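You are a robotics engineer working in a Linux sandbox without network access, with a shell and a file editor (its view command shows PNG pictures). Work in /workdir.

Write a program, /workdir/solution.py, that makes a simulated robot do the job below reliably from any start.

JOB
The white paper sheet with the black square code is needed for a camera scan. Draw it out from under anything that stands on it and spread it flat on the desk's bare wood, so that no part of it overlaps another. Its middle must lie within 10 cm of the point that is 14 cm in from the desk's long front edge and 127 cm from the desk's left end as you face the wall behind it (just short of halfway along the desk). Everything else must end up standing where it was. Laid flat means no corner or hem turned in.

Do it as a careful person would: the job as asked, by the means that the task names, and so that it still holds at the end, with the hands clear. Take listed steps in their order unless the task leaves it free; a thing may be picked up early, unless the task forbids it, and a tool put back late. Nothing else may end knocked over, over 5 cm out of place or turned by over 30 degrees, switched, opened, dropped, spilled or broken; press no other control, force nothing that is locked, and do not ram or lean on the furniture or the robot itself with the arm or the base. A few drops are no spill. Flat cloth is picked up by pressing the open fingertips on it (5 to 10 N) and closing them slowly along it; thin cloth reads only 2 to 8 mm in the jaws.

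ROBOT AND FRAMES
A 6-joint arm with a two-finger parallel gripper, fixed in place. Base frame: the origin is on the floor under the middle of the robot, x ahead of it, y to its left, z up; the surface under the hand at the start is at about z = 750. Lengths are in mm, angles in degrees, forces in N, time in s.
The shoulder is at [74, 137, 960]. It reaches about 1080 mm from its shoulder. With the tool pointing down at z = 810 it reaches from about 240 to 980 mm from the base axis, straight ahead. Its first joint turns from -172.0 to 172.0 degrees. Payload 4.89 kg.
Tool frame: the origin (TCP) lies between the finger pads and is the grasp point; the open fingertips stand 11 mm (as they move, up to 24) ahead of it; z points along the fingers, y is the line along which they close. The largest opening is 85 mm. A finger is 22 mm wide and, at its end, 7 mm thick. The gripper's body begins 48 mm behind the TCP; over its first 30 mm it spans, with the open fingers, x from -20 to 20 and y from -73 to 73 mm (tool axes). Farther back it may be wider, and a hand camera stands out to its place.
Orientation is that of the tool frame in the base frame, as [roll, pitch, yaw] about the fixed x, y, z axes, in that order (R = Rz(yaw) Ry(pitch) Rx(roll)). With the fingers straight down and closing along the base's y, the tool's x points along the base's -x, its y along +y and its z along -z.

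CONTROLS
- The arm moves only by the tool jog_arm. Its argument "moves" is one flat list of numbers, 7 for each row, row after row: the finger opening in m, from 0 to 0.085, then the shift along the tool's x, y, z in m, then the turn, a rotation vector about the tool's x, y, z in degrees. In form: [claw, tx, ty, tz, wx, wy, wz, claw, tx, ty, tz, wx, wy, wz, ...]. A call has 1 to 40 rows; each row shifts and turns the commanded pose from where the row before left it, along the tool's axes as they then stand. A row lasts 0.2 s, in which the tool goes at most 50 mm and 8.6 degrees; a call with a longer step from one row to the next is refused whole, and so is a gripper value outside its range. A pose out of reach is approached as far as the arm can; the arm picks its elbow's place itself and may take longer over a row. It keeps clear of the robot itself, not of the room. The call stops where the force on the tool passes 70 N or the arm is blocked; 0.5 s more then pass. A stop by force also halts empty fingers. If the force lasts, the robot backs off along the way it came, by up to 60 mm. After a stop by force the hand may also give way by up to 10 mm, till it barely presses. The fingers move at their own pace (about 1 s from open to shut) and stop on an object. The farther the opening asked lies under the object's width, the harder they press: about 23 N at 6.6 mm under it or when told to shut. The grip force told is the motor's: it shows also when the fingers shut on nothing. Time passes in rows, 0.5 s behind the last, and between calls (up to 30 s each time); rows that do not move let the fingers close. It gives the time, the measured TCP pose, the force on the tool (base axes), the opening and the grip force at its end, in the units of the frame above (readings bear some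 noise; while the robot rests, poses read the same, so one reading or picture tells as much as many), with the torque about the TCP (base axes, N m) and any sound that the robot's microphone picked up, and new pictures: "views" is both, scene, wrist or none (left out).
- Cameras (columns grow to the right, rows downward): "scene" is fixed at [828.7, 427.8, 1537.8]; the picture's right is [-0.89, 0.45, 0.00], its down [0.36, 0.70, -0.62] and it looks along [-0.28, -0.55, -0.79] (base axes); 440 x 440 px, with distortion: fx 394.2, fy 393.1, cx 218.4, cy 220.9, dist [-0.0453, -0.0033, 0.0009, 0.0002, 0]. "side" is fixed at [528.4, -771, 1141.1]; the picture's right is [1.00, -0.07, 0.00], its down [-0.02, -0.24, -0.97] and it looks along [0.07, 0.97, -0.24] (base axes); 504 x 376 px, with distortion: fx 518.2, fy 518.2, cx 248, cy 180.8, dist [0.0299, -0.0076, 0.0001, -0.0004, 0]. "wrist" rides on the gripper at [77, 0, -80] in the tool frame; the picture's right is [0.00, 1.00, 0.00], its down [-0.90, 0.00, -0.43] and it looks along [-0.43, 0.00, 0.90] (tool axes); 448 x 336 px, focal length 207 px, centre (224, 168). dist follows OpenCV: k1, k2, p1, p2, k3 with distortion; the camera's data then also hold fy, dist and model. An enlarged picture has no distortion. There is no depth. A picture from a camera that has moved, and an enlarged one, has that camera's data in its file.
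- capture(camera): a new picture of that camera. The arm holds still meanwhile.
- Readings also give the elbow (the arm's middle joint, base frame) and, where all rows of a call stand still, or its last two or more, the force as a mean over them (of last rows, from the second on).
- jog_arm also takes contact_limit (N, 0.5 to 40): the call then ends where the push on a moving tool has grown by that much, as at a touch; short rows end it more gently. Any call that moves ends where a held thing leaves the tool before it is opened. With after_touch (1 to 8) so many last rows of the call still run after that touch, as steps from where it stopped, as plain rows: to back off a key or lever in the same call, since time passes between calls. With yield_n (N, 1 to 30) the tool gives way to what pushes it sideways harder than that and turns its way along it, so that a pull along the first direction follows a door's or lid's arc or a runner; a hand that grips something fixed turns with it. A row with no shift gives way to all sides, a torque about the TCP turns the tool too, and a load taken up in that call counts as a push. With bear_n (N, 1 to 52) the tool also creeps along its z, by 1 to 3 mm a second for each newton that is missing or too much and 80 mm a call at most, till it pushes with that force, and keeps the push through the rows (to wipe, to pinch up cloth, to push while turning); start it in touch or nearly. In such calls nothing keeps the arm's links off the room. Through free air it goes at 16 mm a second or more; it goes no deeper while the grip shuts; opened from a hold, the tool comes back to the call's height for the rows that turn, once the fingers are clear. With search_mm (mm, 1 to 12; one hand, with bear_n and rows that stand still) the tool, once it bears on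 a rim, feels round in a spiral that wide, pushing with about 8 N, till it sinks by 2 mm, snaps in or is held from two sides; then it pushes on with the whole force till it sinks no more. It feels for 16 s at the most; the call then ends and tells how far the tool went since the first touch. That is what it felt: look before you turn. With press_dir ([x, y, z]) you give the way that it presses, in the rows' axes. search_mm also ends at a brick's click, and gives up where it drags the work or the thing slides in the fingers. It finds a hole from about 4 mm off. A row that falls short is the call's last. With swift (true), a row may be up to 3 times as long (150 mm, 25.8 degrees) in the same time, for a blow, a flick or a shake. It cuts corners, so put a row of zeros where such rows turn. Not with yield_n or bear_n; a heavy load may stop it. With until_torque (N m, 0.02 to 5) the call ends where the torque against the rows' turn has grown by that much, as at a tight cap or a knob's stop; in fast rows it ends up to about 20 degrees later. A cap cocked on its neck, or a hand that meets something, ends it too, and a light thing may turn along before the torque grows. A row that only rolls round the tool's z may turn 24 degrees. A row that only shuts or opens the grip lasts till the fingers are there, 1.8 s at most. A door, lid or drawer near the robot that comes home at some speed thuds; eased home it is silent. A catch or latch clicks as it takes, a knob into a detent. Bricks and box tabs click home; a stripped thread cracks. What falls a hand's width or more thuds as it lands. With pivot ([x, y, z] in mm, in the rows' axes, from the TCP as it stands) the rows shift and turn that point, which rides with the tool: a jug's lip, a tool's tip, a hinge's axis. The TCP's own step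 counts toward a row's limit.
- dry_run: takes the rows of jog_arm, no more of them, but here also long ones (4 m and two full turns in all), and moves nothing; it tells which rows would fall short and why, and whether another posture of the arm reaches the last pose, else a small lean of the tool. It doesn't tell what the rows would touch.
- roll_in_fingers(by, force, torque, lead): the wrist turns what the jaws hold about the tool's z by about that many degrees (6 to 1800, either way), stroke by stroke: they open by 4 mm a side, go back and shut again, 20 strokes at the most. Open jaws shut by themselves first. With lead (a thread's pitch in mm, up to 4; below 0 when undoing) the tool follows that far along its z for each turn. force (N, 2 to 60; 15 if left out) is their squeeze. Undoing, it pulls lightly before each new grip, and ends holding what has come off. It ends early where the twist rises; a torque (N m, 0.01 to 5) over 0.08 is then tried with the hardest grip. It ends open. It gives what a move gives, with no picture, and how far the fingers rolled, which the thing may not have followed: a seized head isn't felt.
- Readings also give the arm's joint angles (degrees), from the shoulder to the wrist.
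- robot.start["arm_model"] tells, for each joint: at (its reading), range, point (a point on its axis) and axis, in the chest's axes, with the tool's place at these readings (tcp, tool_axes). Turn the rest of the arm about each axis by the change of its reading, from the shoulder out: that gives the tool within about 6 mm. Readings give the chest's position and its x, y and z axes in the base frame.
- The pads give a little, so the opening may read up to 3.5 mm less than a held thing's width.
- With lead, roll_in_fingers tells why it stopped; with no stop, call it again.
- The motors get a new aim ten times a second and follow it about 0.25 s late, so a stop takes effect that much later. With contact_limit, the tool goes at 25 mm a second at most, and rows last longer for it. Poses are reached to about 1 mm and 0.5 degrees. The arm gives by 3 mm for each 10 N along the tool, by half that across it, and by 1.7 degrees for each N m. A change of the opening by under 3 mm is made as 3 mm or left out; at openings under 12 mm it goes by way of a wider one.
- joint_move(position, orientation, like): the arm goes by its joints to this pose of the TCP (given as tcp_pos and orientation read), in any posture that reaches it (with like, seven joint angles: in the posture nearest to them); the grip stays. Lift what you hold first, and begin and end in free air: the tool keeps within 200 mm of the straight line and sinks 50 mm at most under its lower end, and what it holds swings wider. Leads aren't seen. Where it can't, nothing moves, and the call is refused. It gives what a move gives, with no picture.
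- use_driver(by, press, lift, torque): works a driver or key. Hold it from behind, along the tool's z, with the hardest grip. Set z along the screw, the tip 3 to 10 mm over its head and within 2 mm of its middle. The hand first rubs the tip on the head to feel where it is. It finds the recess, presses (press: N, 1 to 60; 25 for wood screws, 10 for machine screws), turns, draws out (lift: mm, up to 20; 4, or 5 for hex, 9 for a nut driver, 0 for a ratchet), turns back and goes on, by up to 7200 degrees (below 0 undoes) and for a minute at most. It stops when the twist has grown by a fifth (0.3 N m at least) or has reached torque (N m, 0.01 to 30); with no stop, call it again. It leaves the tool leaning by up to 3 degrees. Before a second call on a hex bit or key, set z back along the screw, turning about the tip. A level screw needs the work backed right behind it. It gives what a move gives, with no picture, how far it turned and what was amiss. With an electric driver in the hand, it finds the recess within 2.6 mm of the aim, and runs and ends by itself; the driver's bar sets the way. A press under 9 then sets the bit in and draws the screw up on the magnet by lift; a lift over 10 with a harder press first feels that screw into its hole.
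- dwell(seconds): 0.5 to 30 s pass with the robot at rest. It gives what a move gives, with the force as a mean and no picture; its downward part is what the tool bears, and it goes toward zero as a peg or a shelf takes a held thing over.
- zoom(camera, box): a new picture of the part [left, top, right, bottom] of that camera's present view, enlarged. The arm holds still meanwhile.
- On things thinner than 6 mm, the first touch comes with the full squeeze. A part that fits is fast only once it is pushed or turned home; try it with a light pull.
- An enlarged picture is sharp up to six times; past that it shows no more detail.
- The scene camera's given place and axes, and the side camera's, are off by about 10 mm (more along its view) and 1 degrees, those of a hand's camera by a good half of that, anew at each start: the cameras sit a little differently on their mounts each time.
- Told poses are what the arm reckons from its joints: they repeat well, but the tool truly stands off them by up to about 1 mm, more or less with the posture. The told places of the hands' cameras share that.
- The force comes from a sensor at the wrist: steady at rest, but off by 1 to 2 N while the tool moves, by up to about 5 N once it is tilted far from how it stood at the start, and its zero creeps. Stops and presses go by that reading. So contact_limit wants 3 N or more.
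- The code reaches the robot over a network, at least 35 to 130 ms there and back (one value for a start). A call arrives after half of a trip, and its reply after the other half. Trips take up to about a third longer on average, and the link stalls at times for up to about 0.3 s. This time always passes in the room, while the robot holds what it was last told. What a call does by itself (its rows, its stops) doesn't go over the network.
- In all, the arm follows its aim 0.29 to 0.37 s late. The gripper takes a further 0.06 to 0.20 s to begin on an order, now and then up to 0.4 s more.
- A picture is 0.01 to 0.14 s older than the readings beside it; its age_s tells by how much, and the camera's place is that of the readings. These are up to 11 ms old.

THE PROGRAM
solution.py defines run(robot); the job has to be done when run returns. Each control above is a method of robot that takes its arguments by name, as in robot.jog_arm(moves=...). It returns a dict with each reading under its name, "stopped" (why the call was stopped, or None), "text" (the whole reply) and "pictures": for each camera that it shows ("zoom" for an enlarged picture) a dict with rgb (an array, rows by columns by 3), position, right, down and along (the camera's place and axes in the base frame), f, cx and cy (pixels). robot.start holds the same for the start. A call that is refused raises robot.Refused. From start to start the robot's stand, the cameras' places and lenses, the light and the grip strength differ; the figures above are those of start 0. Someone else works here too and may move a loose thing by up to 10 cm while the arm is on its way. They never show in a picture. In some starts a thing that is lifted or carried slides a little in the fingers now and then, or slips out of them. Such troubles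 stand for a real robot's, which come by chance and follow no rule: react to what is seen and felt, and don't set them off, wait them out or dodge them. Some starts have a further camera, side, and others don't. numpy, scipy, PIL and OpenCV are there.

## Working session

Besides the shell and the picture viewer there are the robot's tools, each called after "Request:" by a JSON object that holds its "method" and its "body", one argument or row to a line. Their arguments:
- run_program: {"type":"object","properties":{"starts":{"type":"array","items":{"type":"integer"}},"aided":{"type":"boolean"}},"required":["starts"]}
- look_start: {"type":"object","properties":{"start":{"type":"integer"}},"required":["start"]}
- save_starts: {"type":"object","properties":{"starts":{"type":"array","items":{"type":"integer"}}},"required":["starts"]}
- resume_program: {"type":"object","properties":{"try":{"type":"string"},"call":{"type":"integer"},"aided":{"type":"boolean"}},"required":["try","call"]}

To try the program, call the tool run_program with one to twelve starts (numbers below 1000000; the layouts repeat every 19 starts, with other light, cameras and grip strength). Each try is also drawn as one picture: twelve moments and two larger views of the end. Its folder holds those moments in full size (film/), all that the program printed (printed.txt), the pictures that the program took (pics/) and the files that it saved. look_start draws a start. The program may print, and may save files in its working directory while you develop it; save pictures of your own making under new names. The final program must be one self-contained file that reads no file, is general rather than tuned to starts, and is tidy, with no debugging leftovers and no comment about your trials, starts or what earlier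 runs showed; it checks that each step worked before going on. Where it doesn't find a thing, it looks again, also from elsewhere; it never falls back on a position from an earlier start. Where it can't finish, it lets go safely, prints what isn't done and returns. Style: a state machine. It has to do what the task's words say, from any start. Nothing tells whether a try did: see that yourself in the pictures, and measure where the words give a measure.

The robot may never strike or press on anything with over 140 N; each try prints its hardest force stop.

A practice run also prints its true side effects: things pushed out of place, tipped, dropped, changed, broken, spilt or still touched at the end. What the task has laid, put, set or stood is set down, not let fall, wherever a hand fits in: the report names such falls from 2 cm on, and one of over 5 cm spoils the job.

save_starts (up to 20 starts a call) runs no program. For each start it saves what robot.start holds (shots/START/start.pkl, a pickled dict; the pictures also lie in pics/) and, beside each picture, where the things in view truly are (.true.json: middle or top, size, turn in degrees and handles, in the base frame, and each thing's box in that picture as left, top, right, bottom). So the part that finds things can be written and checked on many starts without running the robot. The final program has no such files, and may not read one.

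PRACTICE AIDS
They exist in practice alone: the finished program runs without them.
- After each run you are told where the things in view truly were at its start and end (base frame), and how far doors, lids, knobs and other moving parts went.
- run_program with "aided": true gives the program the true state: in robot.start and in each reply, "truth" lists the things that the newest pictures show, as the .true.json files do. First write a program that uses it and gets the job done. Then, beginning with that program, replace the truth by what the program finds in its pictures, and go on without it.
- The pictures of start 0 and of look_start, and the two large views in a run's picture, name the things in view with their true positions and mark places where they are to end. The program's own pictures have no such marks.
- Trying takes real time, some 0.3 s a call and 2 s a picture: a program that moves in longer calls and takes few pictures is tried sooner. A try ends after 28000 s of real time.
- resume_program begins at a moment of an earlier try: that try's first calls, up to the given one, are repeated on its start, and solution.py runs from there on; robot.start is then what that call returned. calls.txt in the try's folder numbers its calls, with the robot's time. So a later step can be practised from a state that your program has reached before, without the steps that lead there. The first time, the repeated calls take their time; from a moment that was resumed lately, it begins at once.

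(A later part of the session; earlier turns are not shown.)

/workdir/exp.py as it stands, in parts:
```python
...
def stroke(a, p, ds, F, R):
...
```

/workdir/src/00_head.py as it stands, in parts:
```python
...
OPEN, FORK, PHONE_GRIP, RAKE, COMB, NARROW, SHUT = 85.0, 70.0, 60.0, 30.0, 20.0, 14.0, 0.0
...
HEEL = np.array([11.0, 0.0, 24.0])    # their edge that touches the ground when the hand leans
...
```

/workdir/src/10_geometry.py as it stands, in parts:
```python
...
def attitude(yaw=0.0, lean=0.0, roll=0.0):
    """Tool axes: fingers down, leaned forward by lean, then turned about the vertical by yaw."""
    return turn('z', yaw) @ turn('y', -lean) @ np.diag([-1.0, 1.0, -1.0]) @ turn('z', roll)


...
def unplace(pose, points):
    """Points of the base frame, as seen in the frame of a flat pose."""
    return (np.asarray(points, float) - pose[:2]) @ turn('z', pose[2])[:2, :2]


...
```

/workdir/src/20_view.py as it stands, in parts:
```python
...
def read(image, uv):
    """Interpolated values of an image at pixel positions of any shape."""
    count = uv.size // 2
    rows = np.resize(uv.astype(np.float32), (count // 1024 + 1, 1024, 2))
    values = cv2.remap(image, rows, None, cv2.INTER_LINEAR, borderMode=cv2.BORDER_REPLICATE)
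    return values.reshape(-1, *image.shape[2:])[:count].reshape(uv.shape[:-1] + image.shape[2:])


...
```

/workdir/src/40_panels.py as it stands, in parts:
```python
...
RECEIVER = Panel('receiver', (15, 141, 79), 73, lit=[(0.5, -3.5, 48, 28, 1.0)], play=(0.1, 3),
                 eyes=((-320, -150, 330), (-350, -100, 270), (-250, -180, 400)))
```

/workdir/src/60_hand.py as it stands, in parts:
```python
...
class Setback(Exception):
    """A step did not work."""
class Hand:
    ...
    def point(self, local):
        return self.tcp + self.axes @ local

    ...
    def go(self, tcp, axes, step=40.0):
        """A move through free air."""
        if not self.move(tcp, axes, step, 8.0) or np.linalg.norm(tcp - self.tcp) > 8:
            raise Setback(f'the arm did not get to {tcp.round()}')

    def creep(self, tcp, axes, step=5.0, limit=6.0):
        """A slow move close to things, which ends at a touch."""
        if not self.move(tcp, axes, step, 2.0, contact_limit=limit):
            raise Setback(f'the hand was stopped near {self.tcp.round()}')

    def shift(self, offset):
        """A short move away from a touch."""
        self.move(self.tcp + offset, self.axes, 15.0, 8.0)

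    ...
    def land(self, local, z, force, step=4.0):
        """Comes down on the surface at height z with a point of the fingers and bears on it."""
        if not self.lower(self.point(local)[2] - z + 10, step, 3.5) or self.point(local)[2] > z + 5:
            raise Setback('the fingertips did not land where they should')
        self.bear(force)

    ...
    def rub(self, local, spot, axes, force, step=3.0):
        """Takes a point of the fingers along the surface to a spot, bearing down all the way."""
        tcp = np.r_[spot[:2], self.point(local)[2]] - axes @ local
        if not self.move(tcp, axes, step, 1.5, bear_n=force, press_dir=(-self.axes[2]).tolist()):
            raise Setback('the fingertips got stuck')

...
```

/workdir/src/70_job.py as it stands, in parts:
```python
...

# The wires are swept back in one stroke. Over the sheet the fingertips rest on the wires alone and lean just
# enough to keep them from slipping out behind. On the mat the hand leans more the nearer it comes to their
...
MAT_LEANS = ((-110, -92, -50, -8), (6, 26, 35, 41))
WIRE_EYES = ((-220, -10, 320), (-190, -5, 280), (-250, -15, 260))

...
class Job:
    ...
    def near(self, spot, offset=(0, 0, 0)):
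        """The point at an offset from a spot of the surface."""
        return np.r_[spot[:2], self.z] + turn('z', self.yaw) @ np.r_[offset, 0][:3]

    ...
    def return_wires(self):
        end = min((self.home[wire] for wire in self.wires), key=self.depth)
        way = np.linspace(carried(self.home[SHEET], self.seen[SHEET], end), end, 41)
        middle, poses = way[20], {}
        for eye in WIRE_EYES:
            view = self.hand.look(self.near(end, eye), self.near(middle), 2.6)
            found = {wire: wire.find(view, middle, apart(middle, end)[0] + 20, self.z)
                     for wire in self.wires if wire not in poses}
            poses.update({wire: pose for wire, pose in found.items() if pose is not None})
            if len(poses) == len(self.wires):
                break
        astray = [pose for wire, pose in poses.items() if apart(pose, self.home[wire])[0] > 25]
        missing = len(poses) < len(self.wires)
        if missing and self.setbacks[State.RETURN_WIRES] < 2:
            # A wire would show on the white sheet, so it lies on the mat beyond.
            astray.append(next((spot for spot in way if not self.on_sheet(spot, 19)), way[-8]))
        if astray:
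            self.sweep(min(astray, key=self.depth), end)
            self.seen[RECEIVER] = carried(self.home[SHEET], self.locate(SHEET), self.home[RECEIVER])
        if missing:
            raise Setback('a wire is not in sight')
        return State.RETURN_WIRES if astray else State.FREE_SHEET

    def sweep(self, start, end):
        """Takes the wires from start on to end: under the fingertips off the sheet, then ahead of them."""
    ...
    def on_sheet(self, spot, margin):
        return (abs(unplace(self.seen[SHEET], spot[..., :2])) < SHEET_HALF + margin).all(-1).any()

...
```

```bash
cd /workdir && diff <(sed -n '/^# The wires are swept/,/^WIRE_EYES/p;/def return_wires/,/def on_sheet/p' old/src_054/70_job.py) /dev/null; cat tail.py; cat wh.sh; cat mk.py ex.py; cat e1.py
```

```text
1,57d0
<     def return_wires(self):
<         end = min((self.home[wire] for wire in self.wires), key=self.depth)
<         way = np.linspace(carried(self.home[SHEET], self.seen[SHEET], end), end, 41)
<         middle, poses = way[20], {}
<         for eye in WIRE_EYES:
<             view = self.hand.look(self.near(end, eye), self.near(middle), 2.6)
<             found = {wire: wire.find(view, middle, apart(middle, end)[0] + 20, self.z)
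<                      for wire in self.wires if wire not in poses}
<             poses.update({wire: pose for wire, pose in found.items() if pose is not None})
<             if len(poses) == len(self.wires):
<                 break
<         astray = [pose for wire, pose in poses.items() if apart(pose, self.home[wire])[0] > 25]
<         missing = len(poses) < len(self.wires)
<         if missing and self.setbacks[State.RETURN_WIRES] < 2:
<             # A wire would show on the white sheet, so it lies on the mat beyond.
<             astray.append(next((spot for spot in way if not self.on_sheet(spot, 24)), way[-8]))
<         if astray:
<             self.sweep(min(astray, key=self.depth), end)
<             self.seen[RECEIVER] = carried(self.home[SHEET], self.locate(SHEET), self.home[RECEIVER])
<         if missing:
<             raise Setback('a wire is not in sight')
<         return State.RETURN_WIRES if astray else State.FREE_SHEET
< 
<     def sweep(self, start, end):
<         """Takes the wires from start on to end: under the fingertips off the sheet, then ahead of them."""
<         hand, upright = self.hand, attitude(self.yaw + SWEEP_YAW)
<         lane = np.r_[self.near(end, (0, -3))[:2], self.yaw]
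<         ahead, aside = unplace(lane, start[:2])
<         if not (-160 < ahead < 0 and abs(aside) < 25 and unplace(lane, self.seen[RECEIVER][:2])[1] > 85):
<             raise Setback('there is no room for the hand at the wires')
< 
<         def heel(ahead, up=0.0):
<             return self.near(lane, (ahead, np.interp(ahead, (-140, -80), (np.clip(aside, -4, 4), 0)), up))
< 
<         def leaning(ahead):
<             return attitude(self.yaw + SWEEP_YAW, np.interp(ahead, *SWEEP_LEANS))
<         hand.claw = COMB
<         hand.go(heel(-120, 210), upright)
<         try:
<             hand.creep(heel(-120, 45), upright)
<             ahead -= 7
<             while self.on_sheet(heel(ahead), 12) and ahead < -100:
<                 hand.creep(heel(ahead, 8) - upright @ HEEL, upright)
<                 hand.land(HEEL, self.z, 3.0, step=2.0)
<                 hand.rub(HEEL, heel(ahead + 1.5 * SWEEP_PACE), upright, 3.0, step=2.5)
<                 hand.shift([0, 0, 8])
<                 ahead += SWEEP_PACE
<             hand.creep(heel(ahead, 8) - leaning(ahead) @ HEEL, leaning(ahead))
<             hand.land(HEEL, self.z, 4.0, step=2.0)
<             for halt in np.linspace(ahead, -8, 5)[1:]:
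<                 hand.rub(HEEL, heel(halt), leaning(halt), 4.0)
<         finally:
<             hand.shift([0, 0, 8])
<             hand.go(heel(-90, 47), attitude(self.yaw, 5), step=15)
<             hand.go(heel(-112, 210), attitude(self.yaw), step=20)
< 
<     def on_sheet(self, spot, margin):


# ======================= development wrapper (not part of the final program)
import pickle as _pk, base64 as _b64, traceback as _tb, time as _time
_RESUME = None
_STOP = None
_NAMES = ('marker sheet', 'video receiver', 'phone', 'black jumper wire', 'red jumper wire', 'usb stick', 'inner heavy motor', 'aisle side small motor')
def _log(*a):
    with open('log.txt', 'a') as f: print(*a, file=f)
def _tr(r):
    out = []
    for t in r.get('truth', []) or []:
        if t['name'] == 'marker sheet':
            c = np.array(t['own_corners'])[:, :2]; e = c[0] - c[1] + c[3] - c[2]
            out.append('sheet(%.0f,%.0f,%.1f top%.0f c0=%.0f%s)' % (*c.mean(0), np.degrees(np.arctan2(e[1], e[0])) - 90, t['top_z'], t['own_corners'][0][2], '' if t.get('lies_open') == 1 else ' open%s' % t.get('lies_open')))
        elif 'motor' in t['name'] and t['name'] in _NAMES:
            out.append('%s(%.0f,%.0f)' % ('big' if 'heavy' in t['name'] else 'small', *t['centre'][:2]))
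        elif 'wire' in t['name'] and t['name'] in _NAMES:
            c = np.array(t['corners']); e = c[0] - c[2]
            out.append('%s(%.0f,%.0f,%.0f a%.0f top%.0f)' % (t['name'][:5], *t['centre'], wrap(np.degrees(np.arctan2(e[1], e[0])) - 90, 180), t['top_z']))
        elif t['name'] in _NAMES:
            out.append('%s(%.0f,%.0f,%.0f%s)' % (t['name'][:5], *t['centre'], '' if t.get('yaw') is None else ' y%.0f t%s' % (t['yaw'] + 90, t.get('tilt'))))
    return ' '.join(out)
class _Proxy:
    def __init__(s, robot, n=0):
        s._r = robot; s.start = robot.start; s.Refused = robot.Refused; s.n = n; s.aided = bool(robot.start.get('truth'))
    def __getattr__(s, name):
        def call(**k):
            if name == 'jog_arm' and s.aided and _TRACE and ('bear_n' in k or 'contact_limit' in k): k['views'] = 'wrist'
            r = getattr(s._r, name)(**k); s.n += 1
            if name in ('zoom', 'capture'):
                pic = dict(next(iter(r['pictures'].values()))); pic['truth'] = r.get('truth', [])
                _pk.dump(pic, open('v%03d.pkl' % s.n, 'wb')); _log('%3d %s' % (s.n, name), _tr(r))
            else:
                _log('%3d %.1f %s' % (s.n, r['time'], name[:3]), r['tcp_pos'], r['orientation'], 'F', r['contact_force'], 'op', r['opening'], r['finger_force'],
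                     {a: b for a, b in k.items() if a in ('bear_n', 'contact_limit')} or '', (r['stopped'] or '')[:70], r.get('sound') or '', _tr(r) if 'views' in k else '')
            return r
        return call
_TRACE = False
_KEYS = 'z wood_z yaw wood mat_edge goal park tilt tows bumps check_again'.split()
_watch = Hold.watch
def _watched(self):
    ok = _watch(self); _log('    held', ok, self.stance(), 'seat', self.seat, round(float(self.slant), 1)); return ok
Hold.watch = _watched
_search = Panel.search
def _searched(self, *a):
    s = _search(self, *a)
    if self is RECEIVER: _log('    stance', s)
    return s
Panel.search = _searched
def _dump(job):
    key = lambda t: t.name
    return dict({k: getattr(job, k) for k in _KEYS}, state=job.state.name, mount=job.hand.mount, flipped=job.hand.flipped, claw=job.hand.claw,
                visits={k.name: v for k, v in job.visits.items()}, wires=[(w.course, w.red) for w in job.wires],
                home={key(t): p for t, p in job.home.items()}, seen={key(t): p for t, p in job.seen.items()})
def run(robot):
    np.set_printoptions(precision=1, suppress=True, linewidth=200)
    if _RESUME:
        n, d, lens = _pk.loads(_b64.b64decode(_RESUME))
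        proxy = _Proxy(robot, n); proxy.start = robot.jog_arm(moves=[d['claw'] / 1000, 0, 0, 0, 0, 0, 0], views='wrist'); proxy.n += 1
        proxy.aided = bool(proxy.start.get('truth'))
        job = Job(proxy)
        for k in _KEYS: setattr(job, k, d.get(k, 0))
        job.state = State[d['state']]; job.hand.mount = d['mount']; job.hand.flipped = d['flipped']; job.hand.claw = d['claw']
        job.visits = Counter({State[k]: v for k, v in d['visits'].items()}); job.wires = [Wire(*w) for w in d['wires']]
        things = {t.name: t for t in [SHEET, PHONE, RECEIVER] + job.wires}
        job.home = {things[k]: v for k, v in d['home'].items()}; job.seen = {things[k]: v for k, v in d['seen'].items()}
    else:
        proxy = _Proxy(robot); job = Job(proxy)
    step = job.step
    def logged():
        before = job.state
        _pk.dump(_dump(job), open('j%03d.pkl' % proxy.n, 'wb'))
        _log('=== call', proxy.n, before.name)
        if _STOP == before.name: job.state = State.END; return
        step()
        _log('    ->', job.state.name, {t.name: p.round(1).tolist() for t, p in job.seen.items()})
        if before is State.NOTE_PLACES: _log('    mount', job.hand.mount, 'z', job.z, 'yaw', job.yaw, 'mat', job.mat_edge, 'goal', job.goal, 'park', job.park)
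    job.step = logged
    job.run()
#!/bin/bash
python - "$@" <<'P'
import sys,re,numpy as np
from scipy.spatial.transform import Rotation as R
for run in sys.argv[1:]:
    print('##',run); on=True
    for l in open(f'/workdir/runs/{run}/log.txt'):
        if l.startswith('==='): on='RETURN_WIRES' in l
        if not on: continue
        w=' '.join(sorted(re.findall(r'(?:black|red j)\(.*?\)',l))).replace('black','b').replace('red j','r'); s=re.search(r'sheet\((\S+)',l); s=s.group(1) if s else ''
        m=re.match(r'\s*(\d+) \S+ jog \[(.*?)\] \[(.*?)\] F \[(.*?)\] op (\S+)',l)
        if m and 'bear_n' in l:
            p,o,f=([float(x) for x in m.group(k).split(',')] for k in (2,3,4))
            h=np.array(p)+R.from_euler('xyz',o,degrees=True).apply([11,0,24])
            print(m.group(1),'heel %.1f,%.1f,%.1f lean %.0f F%.0f'%(*h,o[1],f[2]),w,s)
        elif 'capture' in l or 'zoom' in l: print('   see',w,s)
        elif l.startswith(('#','lane')): print(l.rstrip())
P
"""mk.py final | dev [stop=STATE] [trace] [resume=RUN:CALL]"""
import sys,glob,pickle,base64
src=''.join(open(f).read() for f in sorted(glob.glob('/workdir/src/*.py')))
if sys.argv[1]=='dev':
    t=open('/workdir/tail.py').read()
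    for a in sys.argv[2:]:
        if a.startswith('stop='): t=t.replace('_STOP = None','_STOP = %r'%a[5:])
        if a=='trace': t=t.replace('_TRACE = False','_TRACE = True')
        if a.startswith('resume='):
            r,n=a[7:].split(':'); d=pickle.load(open('/workdir/runs/%s/j%03d.pkl'%(r,int(n)),'rb'))
            t=t.replace('_RESUME = None','_RESUME = %r'%base64.b64encode(pickle.dumps((int(n),d,None))).decode())
    src+=t
open('/workdir/solution.py','w').write(src); compile(src,'s','exec'); print(len(src.splitlines()),'lines; longest',max(map(len,src.split('# =====')[0].splitlines())))
"""ex.py resume=RUN:CALL file : builds solution.py = program + dev wrapper whose job.run is replaced by experiment(job) from file"""
import sys,subprocess
subprocess.run(['python','mk.py','dev']+[a for a in sys.argv[1:] if not a.endswith('.py')],check=True)
s=open('solution.py').read().replace("    job.run()\n","    experiment(job)\n")
s+='''
def snap(job, cam='wrist', box=None):
    r = job.hand.robot
    return r.capture(camera=cam) if box is None else r.zoom(camera=cam, box=box)
def scene_box(job, p, half=37):
    pic = job.hand.robot._r.capture(camera='scene')['pictures']['scene'] if not hasattr(job,'_sc') else job._sc
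    if not hasattr(job,'_sc'): job.hand.robot.n += 1
    job._sc = pic
    u, v = View(pic, np.zeros(6)).pixels(np.array(p, float))
    return [int(u-half), int(v-half), int(u+half), int(v+half)]
'''+open([a for a in sys.argv[1:] if a.endswith('.py')][0]).read()
open('solution.py','w').write(s); compile(s,'s','exec')
LEANS, IN, LEFT = (2.5, 3.5, 6.0), 10.0, 3.5
def experiment(job):
    hand = job.hand
    end = min((job.home[w] for w in job.wires), key=job.depth)
    start = min((job.seen[w] for w in job.wires), key=job.depth)
    lane = np.r_[job.near(end, (0, -3))[:2], job.yaw]
    ahead, aside = unplace(lane, start[:2])
    heel = lambda ahead, up=0.0: job.near(lane, (ahead, np.interp(ahead, (-140, -80), (LEFT, 0)), up))
    first = ahead - IN
    axes = lambda a: attitude(job.yaw + SWEEP_YAW, np.interp(a, (first, first + 19, first + 38, first + 54), (*LEANS, 26)))
    hand.claw = COMB
    hand.go(heel(-120, 210), attitude(job.yaw + SWEEP_YAW))
    hand.creep(heel(-120, 45), axes(first))
    hand.creep(heel(first, 8) - axes(first) @ HEEL, axes(first))
    hand.land(HEEL, job.z, 3.5, step=2.0); snap(job)
    for a in first + np.array([19, 38, 54]):
        hand.rub(HEEL, heel(a), axes(a), 3.5, step=2.5); snap(job)
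    hand.shift([0, 0, 8]); snap(job)
```

```bash
cd /workdir && ./wh.sh 066_start20 066_start22 066_start23 2>&1 | cut -c1-200 | head -70; ls runs | tail -30
```

```text
## 066_start20
   see b(873,-28,754 a-11 top754) r(884,-31,754 a-9 top754) 781,-34,-27.7
103 heel 872.7,-24.0,754.1 lean 3 F4 b(873,-28,755 a-11 top757) r(884,-31,754 a-9 top755) 781,-34,-27.7
104 heel 894.0,-22.1,754.3 lean 3 F4 b(894,-26,755 a-10 top756) r(898,-29,754 a-15 top755) 782,-34,-27.3
105 heel 915.9,-21.6,754.0 lean 5 F5 b(916,-26,755 a-11 top756) r(917,-28,754 a-16 top754) 789,-36,-25.5
106 heel 932.6,-20.6,753.8 lean 28 F3 b(929,-26,755 a-4 top756) r(930,-30,754 a-17 top754) 807,-44,-21.6
107 heel 947.2,-20.1,753.9 lean 30 F3 b(944,-25,755 a-3 top758) r(945,-29,755 a-14 top758) 822,-49,-19.7
108 heel 962.4,-20.4,753.7 lean 34 F3 b(959,-25,756 a-1 top760) r(960,-29,756 a-11 top763) 832,-50,-20.0
109 heel 979.0,-20.5,753.8 lean 36 F3 b(976,-26,757 a1 top763) r(976,-30,758 a-8 top769) 848,-50,-19.7
110 heel 995.1,-19.9,753.8 lean 39 F2 b(992,-25,756 a4 top758) r(993,-29,756 a-5 top765) 870,-55,-15.7
111 heel 1009.6,-19.7,753.9 lean 41 F2 b(1007,-25,755 a5 top757) r(1008,-29,755 a-4 top763) 886,-59,-14.0
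   see  886,-59,-13.8
   see  886,-59,-13.8
## 066_start22
   see b(880,79,754 a-8 top754) r(891,76,754 a-7 top754) 786,70,-25.2
103 heel 879.6,84.3,753.2 lean 3 F4 b(880,79,755 a-8 top757) r(891,76,754 a-7 top755) 786,70,-25.2
104 heel 897.0,83.7,753.3 lean 4 F5 b(897,78,755 a-9 top756) r(903,77,754 a-14 top754) 788,70,-24.9
105 heel 915.8,82.2,752.8 lean 5 F5 b(914,77,754 a-8 top756) r(917,76,754 a-10 top754) 789,70,-24.5
106 heel 931.1,81.9,752.4 lean 27 F3 b(925,77,754 a-9 top754) r(928,74,754 a-11 top754) 796,66,-22.9
107 heel 947.9,80.9,752.5 lean 30 F4 b(942,76,754 a-9 top754) r(944,73,754 a-11 top754) 796,66,-22.9
108 heel 965.1,80.6,752.2 lean 33 F3 b(959,76,754 a-9 top754) r(961,73,754 a-11 top754) 796,66,-22.9
109 heel 981.0,80.9,752.2 lean 36 F5 b(974,76,754 a-9 top754) r(977,73,754 a-11 top754) 796,66,-22.9
110 heel 997.4,80.8,752.5 lean 38 F3 b(991,76,754 a-9 top754) r(993,72,754 a-11 top754) 796,66,-22.9
111 heel 1013.9,80.5,752.4 lean 41 F2 b(1007,75,754 a-9 top754) r(1009,72,754 a-12 top754) 796,66,-22.9
   see  796,66,-22.9
   see b(1007,75,754 a-9 top755) r(1009,72,754 a-12 top754) 796,66,-22.9
## 066_start23
   see b(879,-22,754 a-8 top754) r(890,-24,754 a-7 top754) 784,-31,-25.1
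103 heel 879.9,-17.3,753.4 lean 3 F5 b(879,-22,755 a-8 top757) r(890,-24,754 a-7 top754) 784,-31,-25.1
104 heel 896.8,-18.6,753.3 lean 3 F7 b(896,-23,755 a-8 top757) r(902,-24,754 a-14 top754) 784,-31,-25.1
105 heel 916.3,-19.6,753.2 lean 5 F5 b(912,-24,755 a-6 top758) r(915,-26,754 a-9 top756) 785,-31,-25.1
106 heel 933.4,-20.4,752.3 lean 27 F2 b(927,-24,754 a-8 top755) r(930,-27,754 a-11 top754) 785,-31,-25.1
107 heel 948.9,-20.9,752.5 lean 30 F2 b(942,-25,754 a-9 top755) r(945,-28,754 a-11 top754) 785,-31,-25.1
108 heel 964.1,-21.2,752.5 lean 34 F2 b(958,-25,754 a-9 top754) r(960,-28,754 a-12 top754) 785,-31,-25.1
109 heel 981.8,-20.9,752.2 lean 36 F2 b(975,-25,754 a-9 top754) r(977,-28,754 a-12 top754) 785,-31,-25.1
110 heel 997.3,-20.7,752.3 lean 39 F3 b(990,-25,754 a-10 top754) r(992,-28,754 a-12 top754) 785,-31,-25.1
111 heel 1013.3,-20.8,752.2 lean 41 F2 b(1006,-25,754 a-9 top754) r(1008,-28,754 a-12 top754) 785,-31,-25.1
   see  785,-31,-25.1
   see b(1006,-25,754 a-8 top755) r(1008,-28,754 a-12 top754) 785,-31,-25.1
052_start2
053_start9
054_start10
054_start12
054_start14
054_start15
054_start16
054_start17
055_start120
055_start241
055_start363
055_start484
055_start609
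055_start730
056_start241
057_start241
058_start241
059_start241
060_start241
061_start241
062_start241
063_start241
064_start241
065_start241
066_start20
066_start21
066_start22
066_start23
066_start24
066_start25
```

```bash
cd /workdir && ./wh.sh 054_start10 054_start12 054_start14 054_start15 054_start16 054_start17 2>&1 | cut -c1-160; sed -n '/^# The wires are swept/,/^WIRE_EYES/p' old/src_054/70_job.py; grep -n "SWEEP" old/src_054/70_job.py | head
```

```text
## 054_start10
   see b(874,-25,754) r(885,-28,754) 782,-32,-26.4
103 heel 878.3,-19.6,754.9 lean 0 F4 b(874,-25,755) r(885,-28,754) 782,-32,-26.4
104 heel 902.1,-19.7,755.1 lean 0 F2 b(895,-25,754) r(902,-27,754) 782,-32,-26.4
108 heel 894.1,-19.6,755.0 lean -0 F3 b(895,-25,754) r(902,-27,754) 782,-32,-26.4
109 heel 917.5,-19.2,755.1 lean -0 F3 b(913,-24,754) r(921,-27,754) 782,-32,-26.4
113 heel 909.6,-19.7,755.0 lean 0 F4 b(913,-24,754) r(921,-27,754) 782,-32,-26.4
114 heel 934.3,-19.4,755.3 lean -0 F1 b(927,-24,754) r(936,-27,754) 782,-32,-26.4
118 heel 926.7,-18.7,753.4 lean 27 F5 b(927,-24,754) r(936,-27,754) 782,-32,-26.4
119 heel 946.0,-20.0,753.4 lean 30 F4 b(940,-25,754) r(942,-28,754) 782,-32,-26.4
120 heel 969.6,-19.3,753.4 lean 35 F2 b(963,-24,754) r(965,-27,754) 782,-32,-26.4
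121 heel 989.4,-20.1,753.4 lean 38 F4 b(982,-25,754) r(984,-28,754) 782,-32,-26.4
122 heel 1012.8,-19.4,753.2 lean 41 F3 b(1005,-24,754) r(1007,-27,754) 782,-32,-26.4
   see  782,-32,-26.4
   see b(1005,-24,754) r(1007,-27,754) 782,-32,-26.4
## 054_start12
   see b(875,76,754) r(886,74,754) 781,68,-26.0
120 heel 879.1,83.0,754.4 lean -0 F4 b(875,76,755) r(886,74,754) 781,68,-26.0
121 heel 902.4,81.9,754.5 lean -0 F4 b(896,75,754) r(903,74,754) 781,68,-26.0
125 heel 894.9,82.4,754.5 lean 0 F3 b(896,75,754) r(903,74,754) 781,68,-26.0
126 heel 918.7,82.3,754.4 lean -0 F3 b(914,74,755) r(920,74,754) 781,68,-26.0
130 heel 911.8,82.0,754.3 lean 0 F4 b(914,75,755) r(920,74,754) 781,68,-26.0
131 heel 934.2,80.3,754.8 lean 0 F1 b(930,73,755) r(935,72,754) 781,68,-26.0
135 heel 927.4,82.5,753.1 lean 26 F4 b(930,73,755) r(935,72,754) 781,68,-26.0
136 heel 948.0,81.8,752.8 lean 30 F3 b(943,74,754) r(942,73,754) 781,68,-26.0
137 heel 970.7,80.8,753.2 lean 35 F4 b(965,73,754) r(963,73,754) 781,68,-26.0
138 heel 991.9,81.5,752.8 lean 38 F3 b(985,74,755) r(984,74,754) 781,68,-26.0
139 heel 1013.6,82.1,753.1 lean 41 F4 b(1007,74,755) r(1006,74,754) 781,68,-26.0
   see  781,68,-26.0
   see b(1007,74,755) r(1006,74,754) 781,68,-26.0
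## 054_start14
   see b(879,26,754) r(890,24,754) 785,18,-25.1
103 heel 879.6,32.3,753.8 lean -0 F3 b(879,26,754) r(890,24,754) 785,18,-25.1
104 heel 903.4,30.9,753.5 lean -0 F4 b(901,25,754) r(908,24,755) 785,18,-25.1
108 heel 896.4,31.8,753.8 lean 0 F3 b(901,25,754) r(908,24,754) 785,18,-25.1
109 heel 920.4,29.9,753.6 lean 0 F3 b(916,23,754) r(923,22,754) 786,18,-25.3
113 heel 912.1,29.9,753.7 lean -0 F2 b(916,23,754) r(923,22,754) 786,18,-25.3
114 heel 936.0,29.1,753.6 lean 0 F1 b(931,23,754) r(937,22,754) 786,18,-25.3
118 heel 928.7,29.7,752.0 lean 27 F4 b(931,23,754) r(937,22,754) 786,18,-25.3
119 heel 948.5,29.2,752.1 lean 31 F2 b(942,24,754) r(944,22,754) 786,18,-25.3
120 heel 970.0,28.7,752.1 lean 35 F2 b(962,23,754) r(964,21,754) 786,18,-25.3
121 heel 991.0,29.1,752.0 lean 38 F3 b(983,24,754) r(985,22,754) 786,18,-25.3
122 heel 1011.9,29.4,751.9 lean 41 F3 b(1004,24,754) r(1006,22,754) 786,18,-25.3
   see  786,18,-25.3
   see b(1004,24,754) r(1006,22,754) 786,18,-25.3
## 054_start15
   see b(878,-21,754) r(889,-24,754) 784,-31,-24.7
103 heel 880.1,-17.0,754.7 lean -0 F3 b(878,-21,754) r(889,-23,754) 784,-31,-24.7
104 heel 904.5,-17.7,754.8 lean 0 F1 b(898,-22,754) r(906,-23,754) 785,-31,-24.7
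108 heel 896.9,-18.0,754.6 lean 0 F3 b(898,-22,755) r(906,-23,754) 785,-31,-24.7
109 heel 920.8,-18.9,754.4 lean -0 F3 b(913,-22,754) r(921,-24,754) 785,-31,-24.8
113 heel 913.3,-18.1,754.5 lean 0 F3 b(913,-22,754) r(921,-24,754) 785,-31,-24.8
114 heel 935.3,-20.7,754.3 lean -0 F6 b(926,-23,755) r(934,-25,755) 785,-31,-24.8
118 heel 928.4,-20.3,752.8 lean 27 F5 b(926,-23,754) r(934,-25,754) 785,-31,-24.8
119 heel 948.8,-20.3,753.1 lean 31 F3 b(943,-24,754) r(945,-26,754) 785,-31,-24.8
120 heel 969.9,-20.9,753.0 lean 35 F3 b(963,-24,754) r(966,-26,754) 785,-31,-24.8
121 heel 990.7,-20.2,753.1 lean 38 F4 b(984,-24,754) r(986,-26,754) 785,-31,-24.8
122 heel 1011.9,-20.6,753.0 lean 41 F3 b(1005,-24,754) r(1007,-26,754) 785,-31,-24.8
   see  785,-31,-24.8
   see b(1004,-24,754) r(1007,-26,754) 785,-31,-24.8
## 054_start16
   see b(876,25,754) r(887,22,754) 783,18,-26.9
149 heel 879.9,31.7,754.9 lean 0 F3 b(877,25,755) r(887,22,754) 783,18,-26.8
150 heel 903.6,30.8,754.8 lean 0 F4 b(898,24,755) r(906,22,754) 783,18,-26.8
154 heel 897.1,31.4,754.7 lean 0 F3 b(898,24,755) r(906,22,754) 783,18,-26.8
155 heel 919.3,29.8,754.6 lean -0 F3 b(909,25,754) r(917,22,754) 784,18,-26.8
159 heel 912.4,31.2,753.9 lean -0 F4 b(909,25,754) r(917,22,754) 784,18,-26.8
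160 heel 936.0,29.7,754.8 lean -0 F1 b(921,24,754) r(933,20,754) 784,18,-26.7
164 heel 928.5,30.2,753.1 lean 26 F5 b(921,24,754) r(933,20,754) 784,18,-26.7
165 heel 949.3,30.0,753.4 lean 31 F2 b(942,24,754) r(944,20,754) 784,18,-26.8
166 heel 970.3,29.8,753.3 lean 35 F3 b(962,24,754) r(964,20,754) 784,18,-26.8
167 heel 992.2,30.0,753.3 lean 38 F4 b(984,24,754) r(986,20,754) 784,18,-26.8
168 heel 1013.3,30.9,753.4 lean 41 F3 b(1005,25,754) r(1007,21,754) 784,18,-26.8
   see  784,18,-26.8
   see  784,18,-26.8
## 054_start17
   see b(875,28,754) r(886,26,754) 783,19,-25.1
105 heel 877.8,34.5,754.7 lean -0 F3 b(875,28,754) r(886,26,754) 783,19,-25.1
106 heel 900.6,33.5,754.7 lean 0 F3 b(895,28,754) r(902,26,754) 783,19,-25.1
110 heel 894.1,35.3,754.8 lean 0 F3 b(895,28,754) r(902,26,754) 783,19,-25.1
111 heel 915.7,33.0,754.5 lean -0 F4 b(910,27,755) r(916,26,754) 783,19,-25.1
115 heel 909.4,34.0,754.6 lean 0 F4 b(911,27,755) r(916,26,754) 783,19,-25.1
116 heel 932.9,31.3,754.4 lean -0 F5 b(925,26,755) r(932,24,754) 783,19,-25.1
120 heel 925.2,32.0,753.0 lean 26 F5 b(925,26,754) r(932,24,754) 783,19,-25.1
121 heel 946.9,31.4,753.2 lean 30 F2 b(939,25,754) r(941,23,754) 783,19,-25.1
122 heel 968.6,31.2,753.3 lean 34 F3 b(960,25,754) r(962,23,754) 783,19,-25.1
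123 heel 990.4,31.3,753.2 lean 38 F2 b(982,25,754) r(984,22,754) 783,19,-25.1
124 heel 1012.5,31.8,753.3 lean 41 F2 b(1004,25,754) r(1006,22,754) 783,19,-25.1
   see  783,19,-25.1
   see  783,19,-25.1
55:SWEEP_PACE, SWEEP_YAW = 16.0, -3.0
56:SWEEP_LEANS = ((-100, -50, -8), (25, 35, 41))
470:        hand, upright = self.hand, attitude(self.yaw + SWEEP_YAW)
480:            return attitude(self.yaw + SWEEP_YAW, np.interp(ahead, *SWEEP_LEANS))
489:                hand.rub(HEEL, heel(ahead + 1.5 * SWEEP_PACE), upright, 3.0, step=2.5)
491:                ahead += SWEEP_PACE
```

```bash
cd /workdir && cp -r src old/src_066 && python - <<'P'
p='src/70_job.py'; s=open(p).read()
a=s.index('# The wires are swept back in one stroke.'); b=s.index('WIRE_EYES =')
s=s[:a]+'''# The wires. A fingertip that touched the sheet would drag it, so there the upright fingertips rest on the wires
# alone and take them along in short paces, since the wires lag. On the mat the hand leans and pushes them; it
# leans more the nearer it comes to their place, to reach in under what overhangs there.
SWEEP_OVERLAP, SWEEP_YAW = 10.0, -3.0
PACE, PACE_LAG, PACE_LEAN = 12.5, 4.5, 1.0
MAT_LEANS = ((-100, -50, -8), (25, 35, 41))
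'''+s[b:]
s=s.replace('self.on_sheet(spot, 19)','self.on_sheet(spot, 24)')
a=s.index('    def sweep(self'); b=s.index('    def on_sheet(self')
s=s[:a]+'''    def sweep(self, start, end):
        """Takes the wires from start toward end: just off the sheet or, if they are off it, all the way."""
        hand, yaw = self.hand, self.yaw + SWEEP_YAW
        lane = np.r_[self.near(end, (0, -3))[:2], self.yaw]
        ahead, aside = unplace(lane, start[:2])
        if not (-160 < ahead < 0 and abs(aside) < 25 and unplace(lane, self.seen[RECEIVER][:2])[1] > 85):
            raise Setback('there is no room for the hand at the wires')

        def heel(ahead, up=0.0):
            return self.near(lane, (ahead, np.interp(ahead, (-140, -80), (np.clip(aside, -4, 4), 0)), up))
        edge = first = ahead - SWEEP_OVERLAP
        while self.on_sheet(heel(edge), 13):
            edge += 1
        if edge < ahead - 2:
            force, strokes = 4.0, [[(halt, np.interp(halt, *MAT_LEANS)) for halt in np.linspace(edge, -8, 6)]]
        else:
            halts = np.linspace(first, edge, int((edge - first) / PACE) + 2)
            force, strokes = 3.0, [[(a, PACE_LEAN), (b + PACE_LAG, PACE_LEAN)] for a, b in zip(halts, halts[1:])]
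        hand.claw = COMB
        hand.go(heel(-120, 210), attitude(yaw))
        try:
            hand.creep(heel(-120, 45), attitude(yaw))
            for (halt, lean), *rest in strokes:
                hand.creep(heel(halt, 8) - attitude(yaw, lean) @ HEEL, attitude(yaw, lean))
                hand.land(HEEL, self.z, force, step=2.0)
                for halt, lean in rest:
                    hand.rub(HEEL, heel(halt), attitude(yaw, lean), force, step=2.5)
                hand.shift([0, 0, 8])
        finally:
            hand.shift([0, 0, max(self.z + 8 - hand.point(HEEL)[2], 0)])
            hand.go(heel(-90, 47), attitude(self.yaw, 5), step=15)
            hand.go(heel(-112, 210), attitude(self.yaw), step=20)

'''+s[b:]
open(p,'w').write(s)
P
python mk.py dev trace stop=FREE_SHEET
```

```text
1320 lines; longest 113
```

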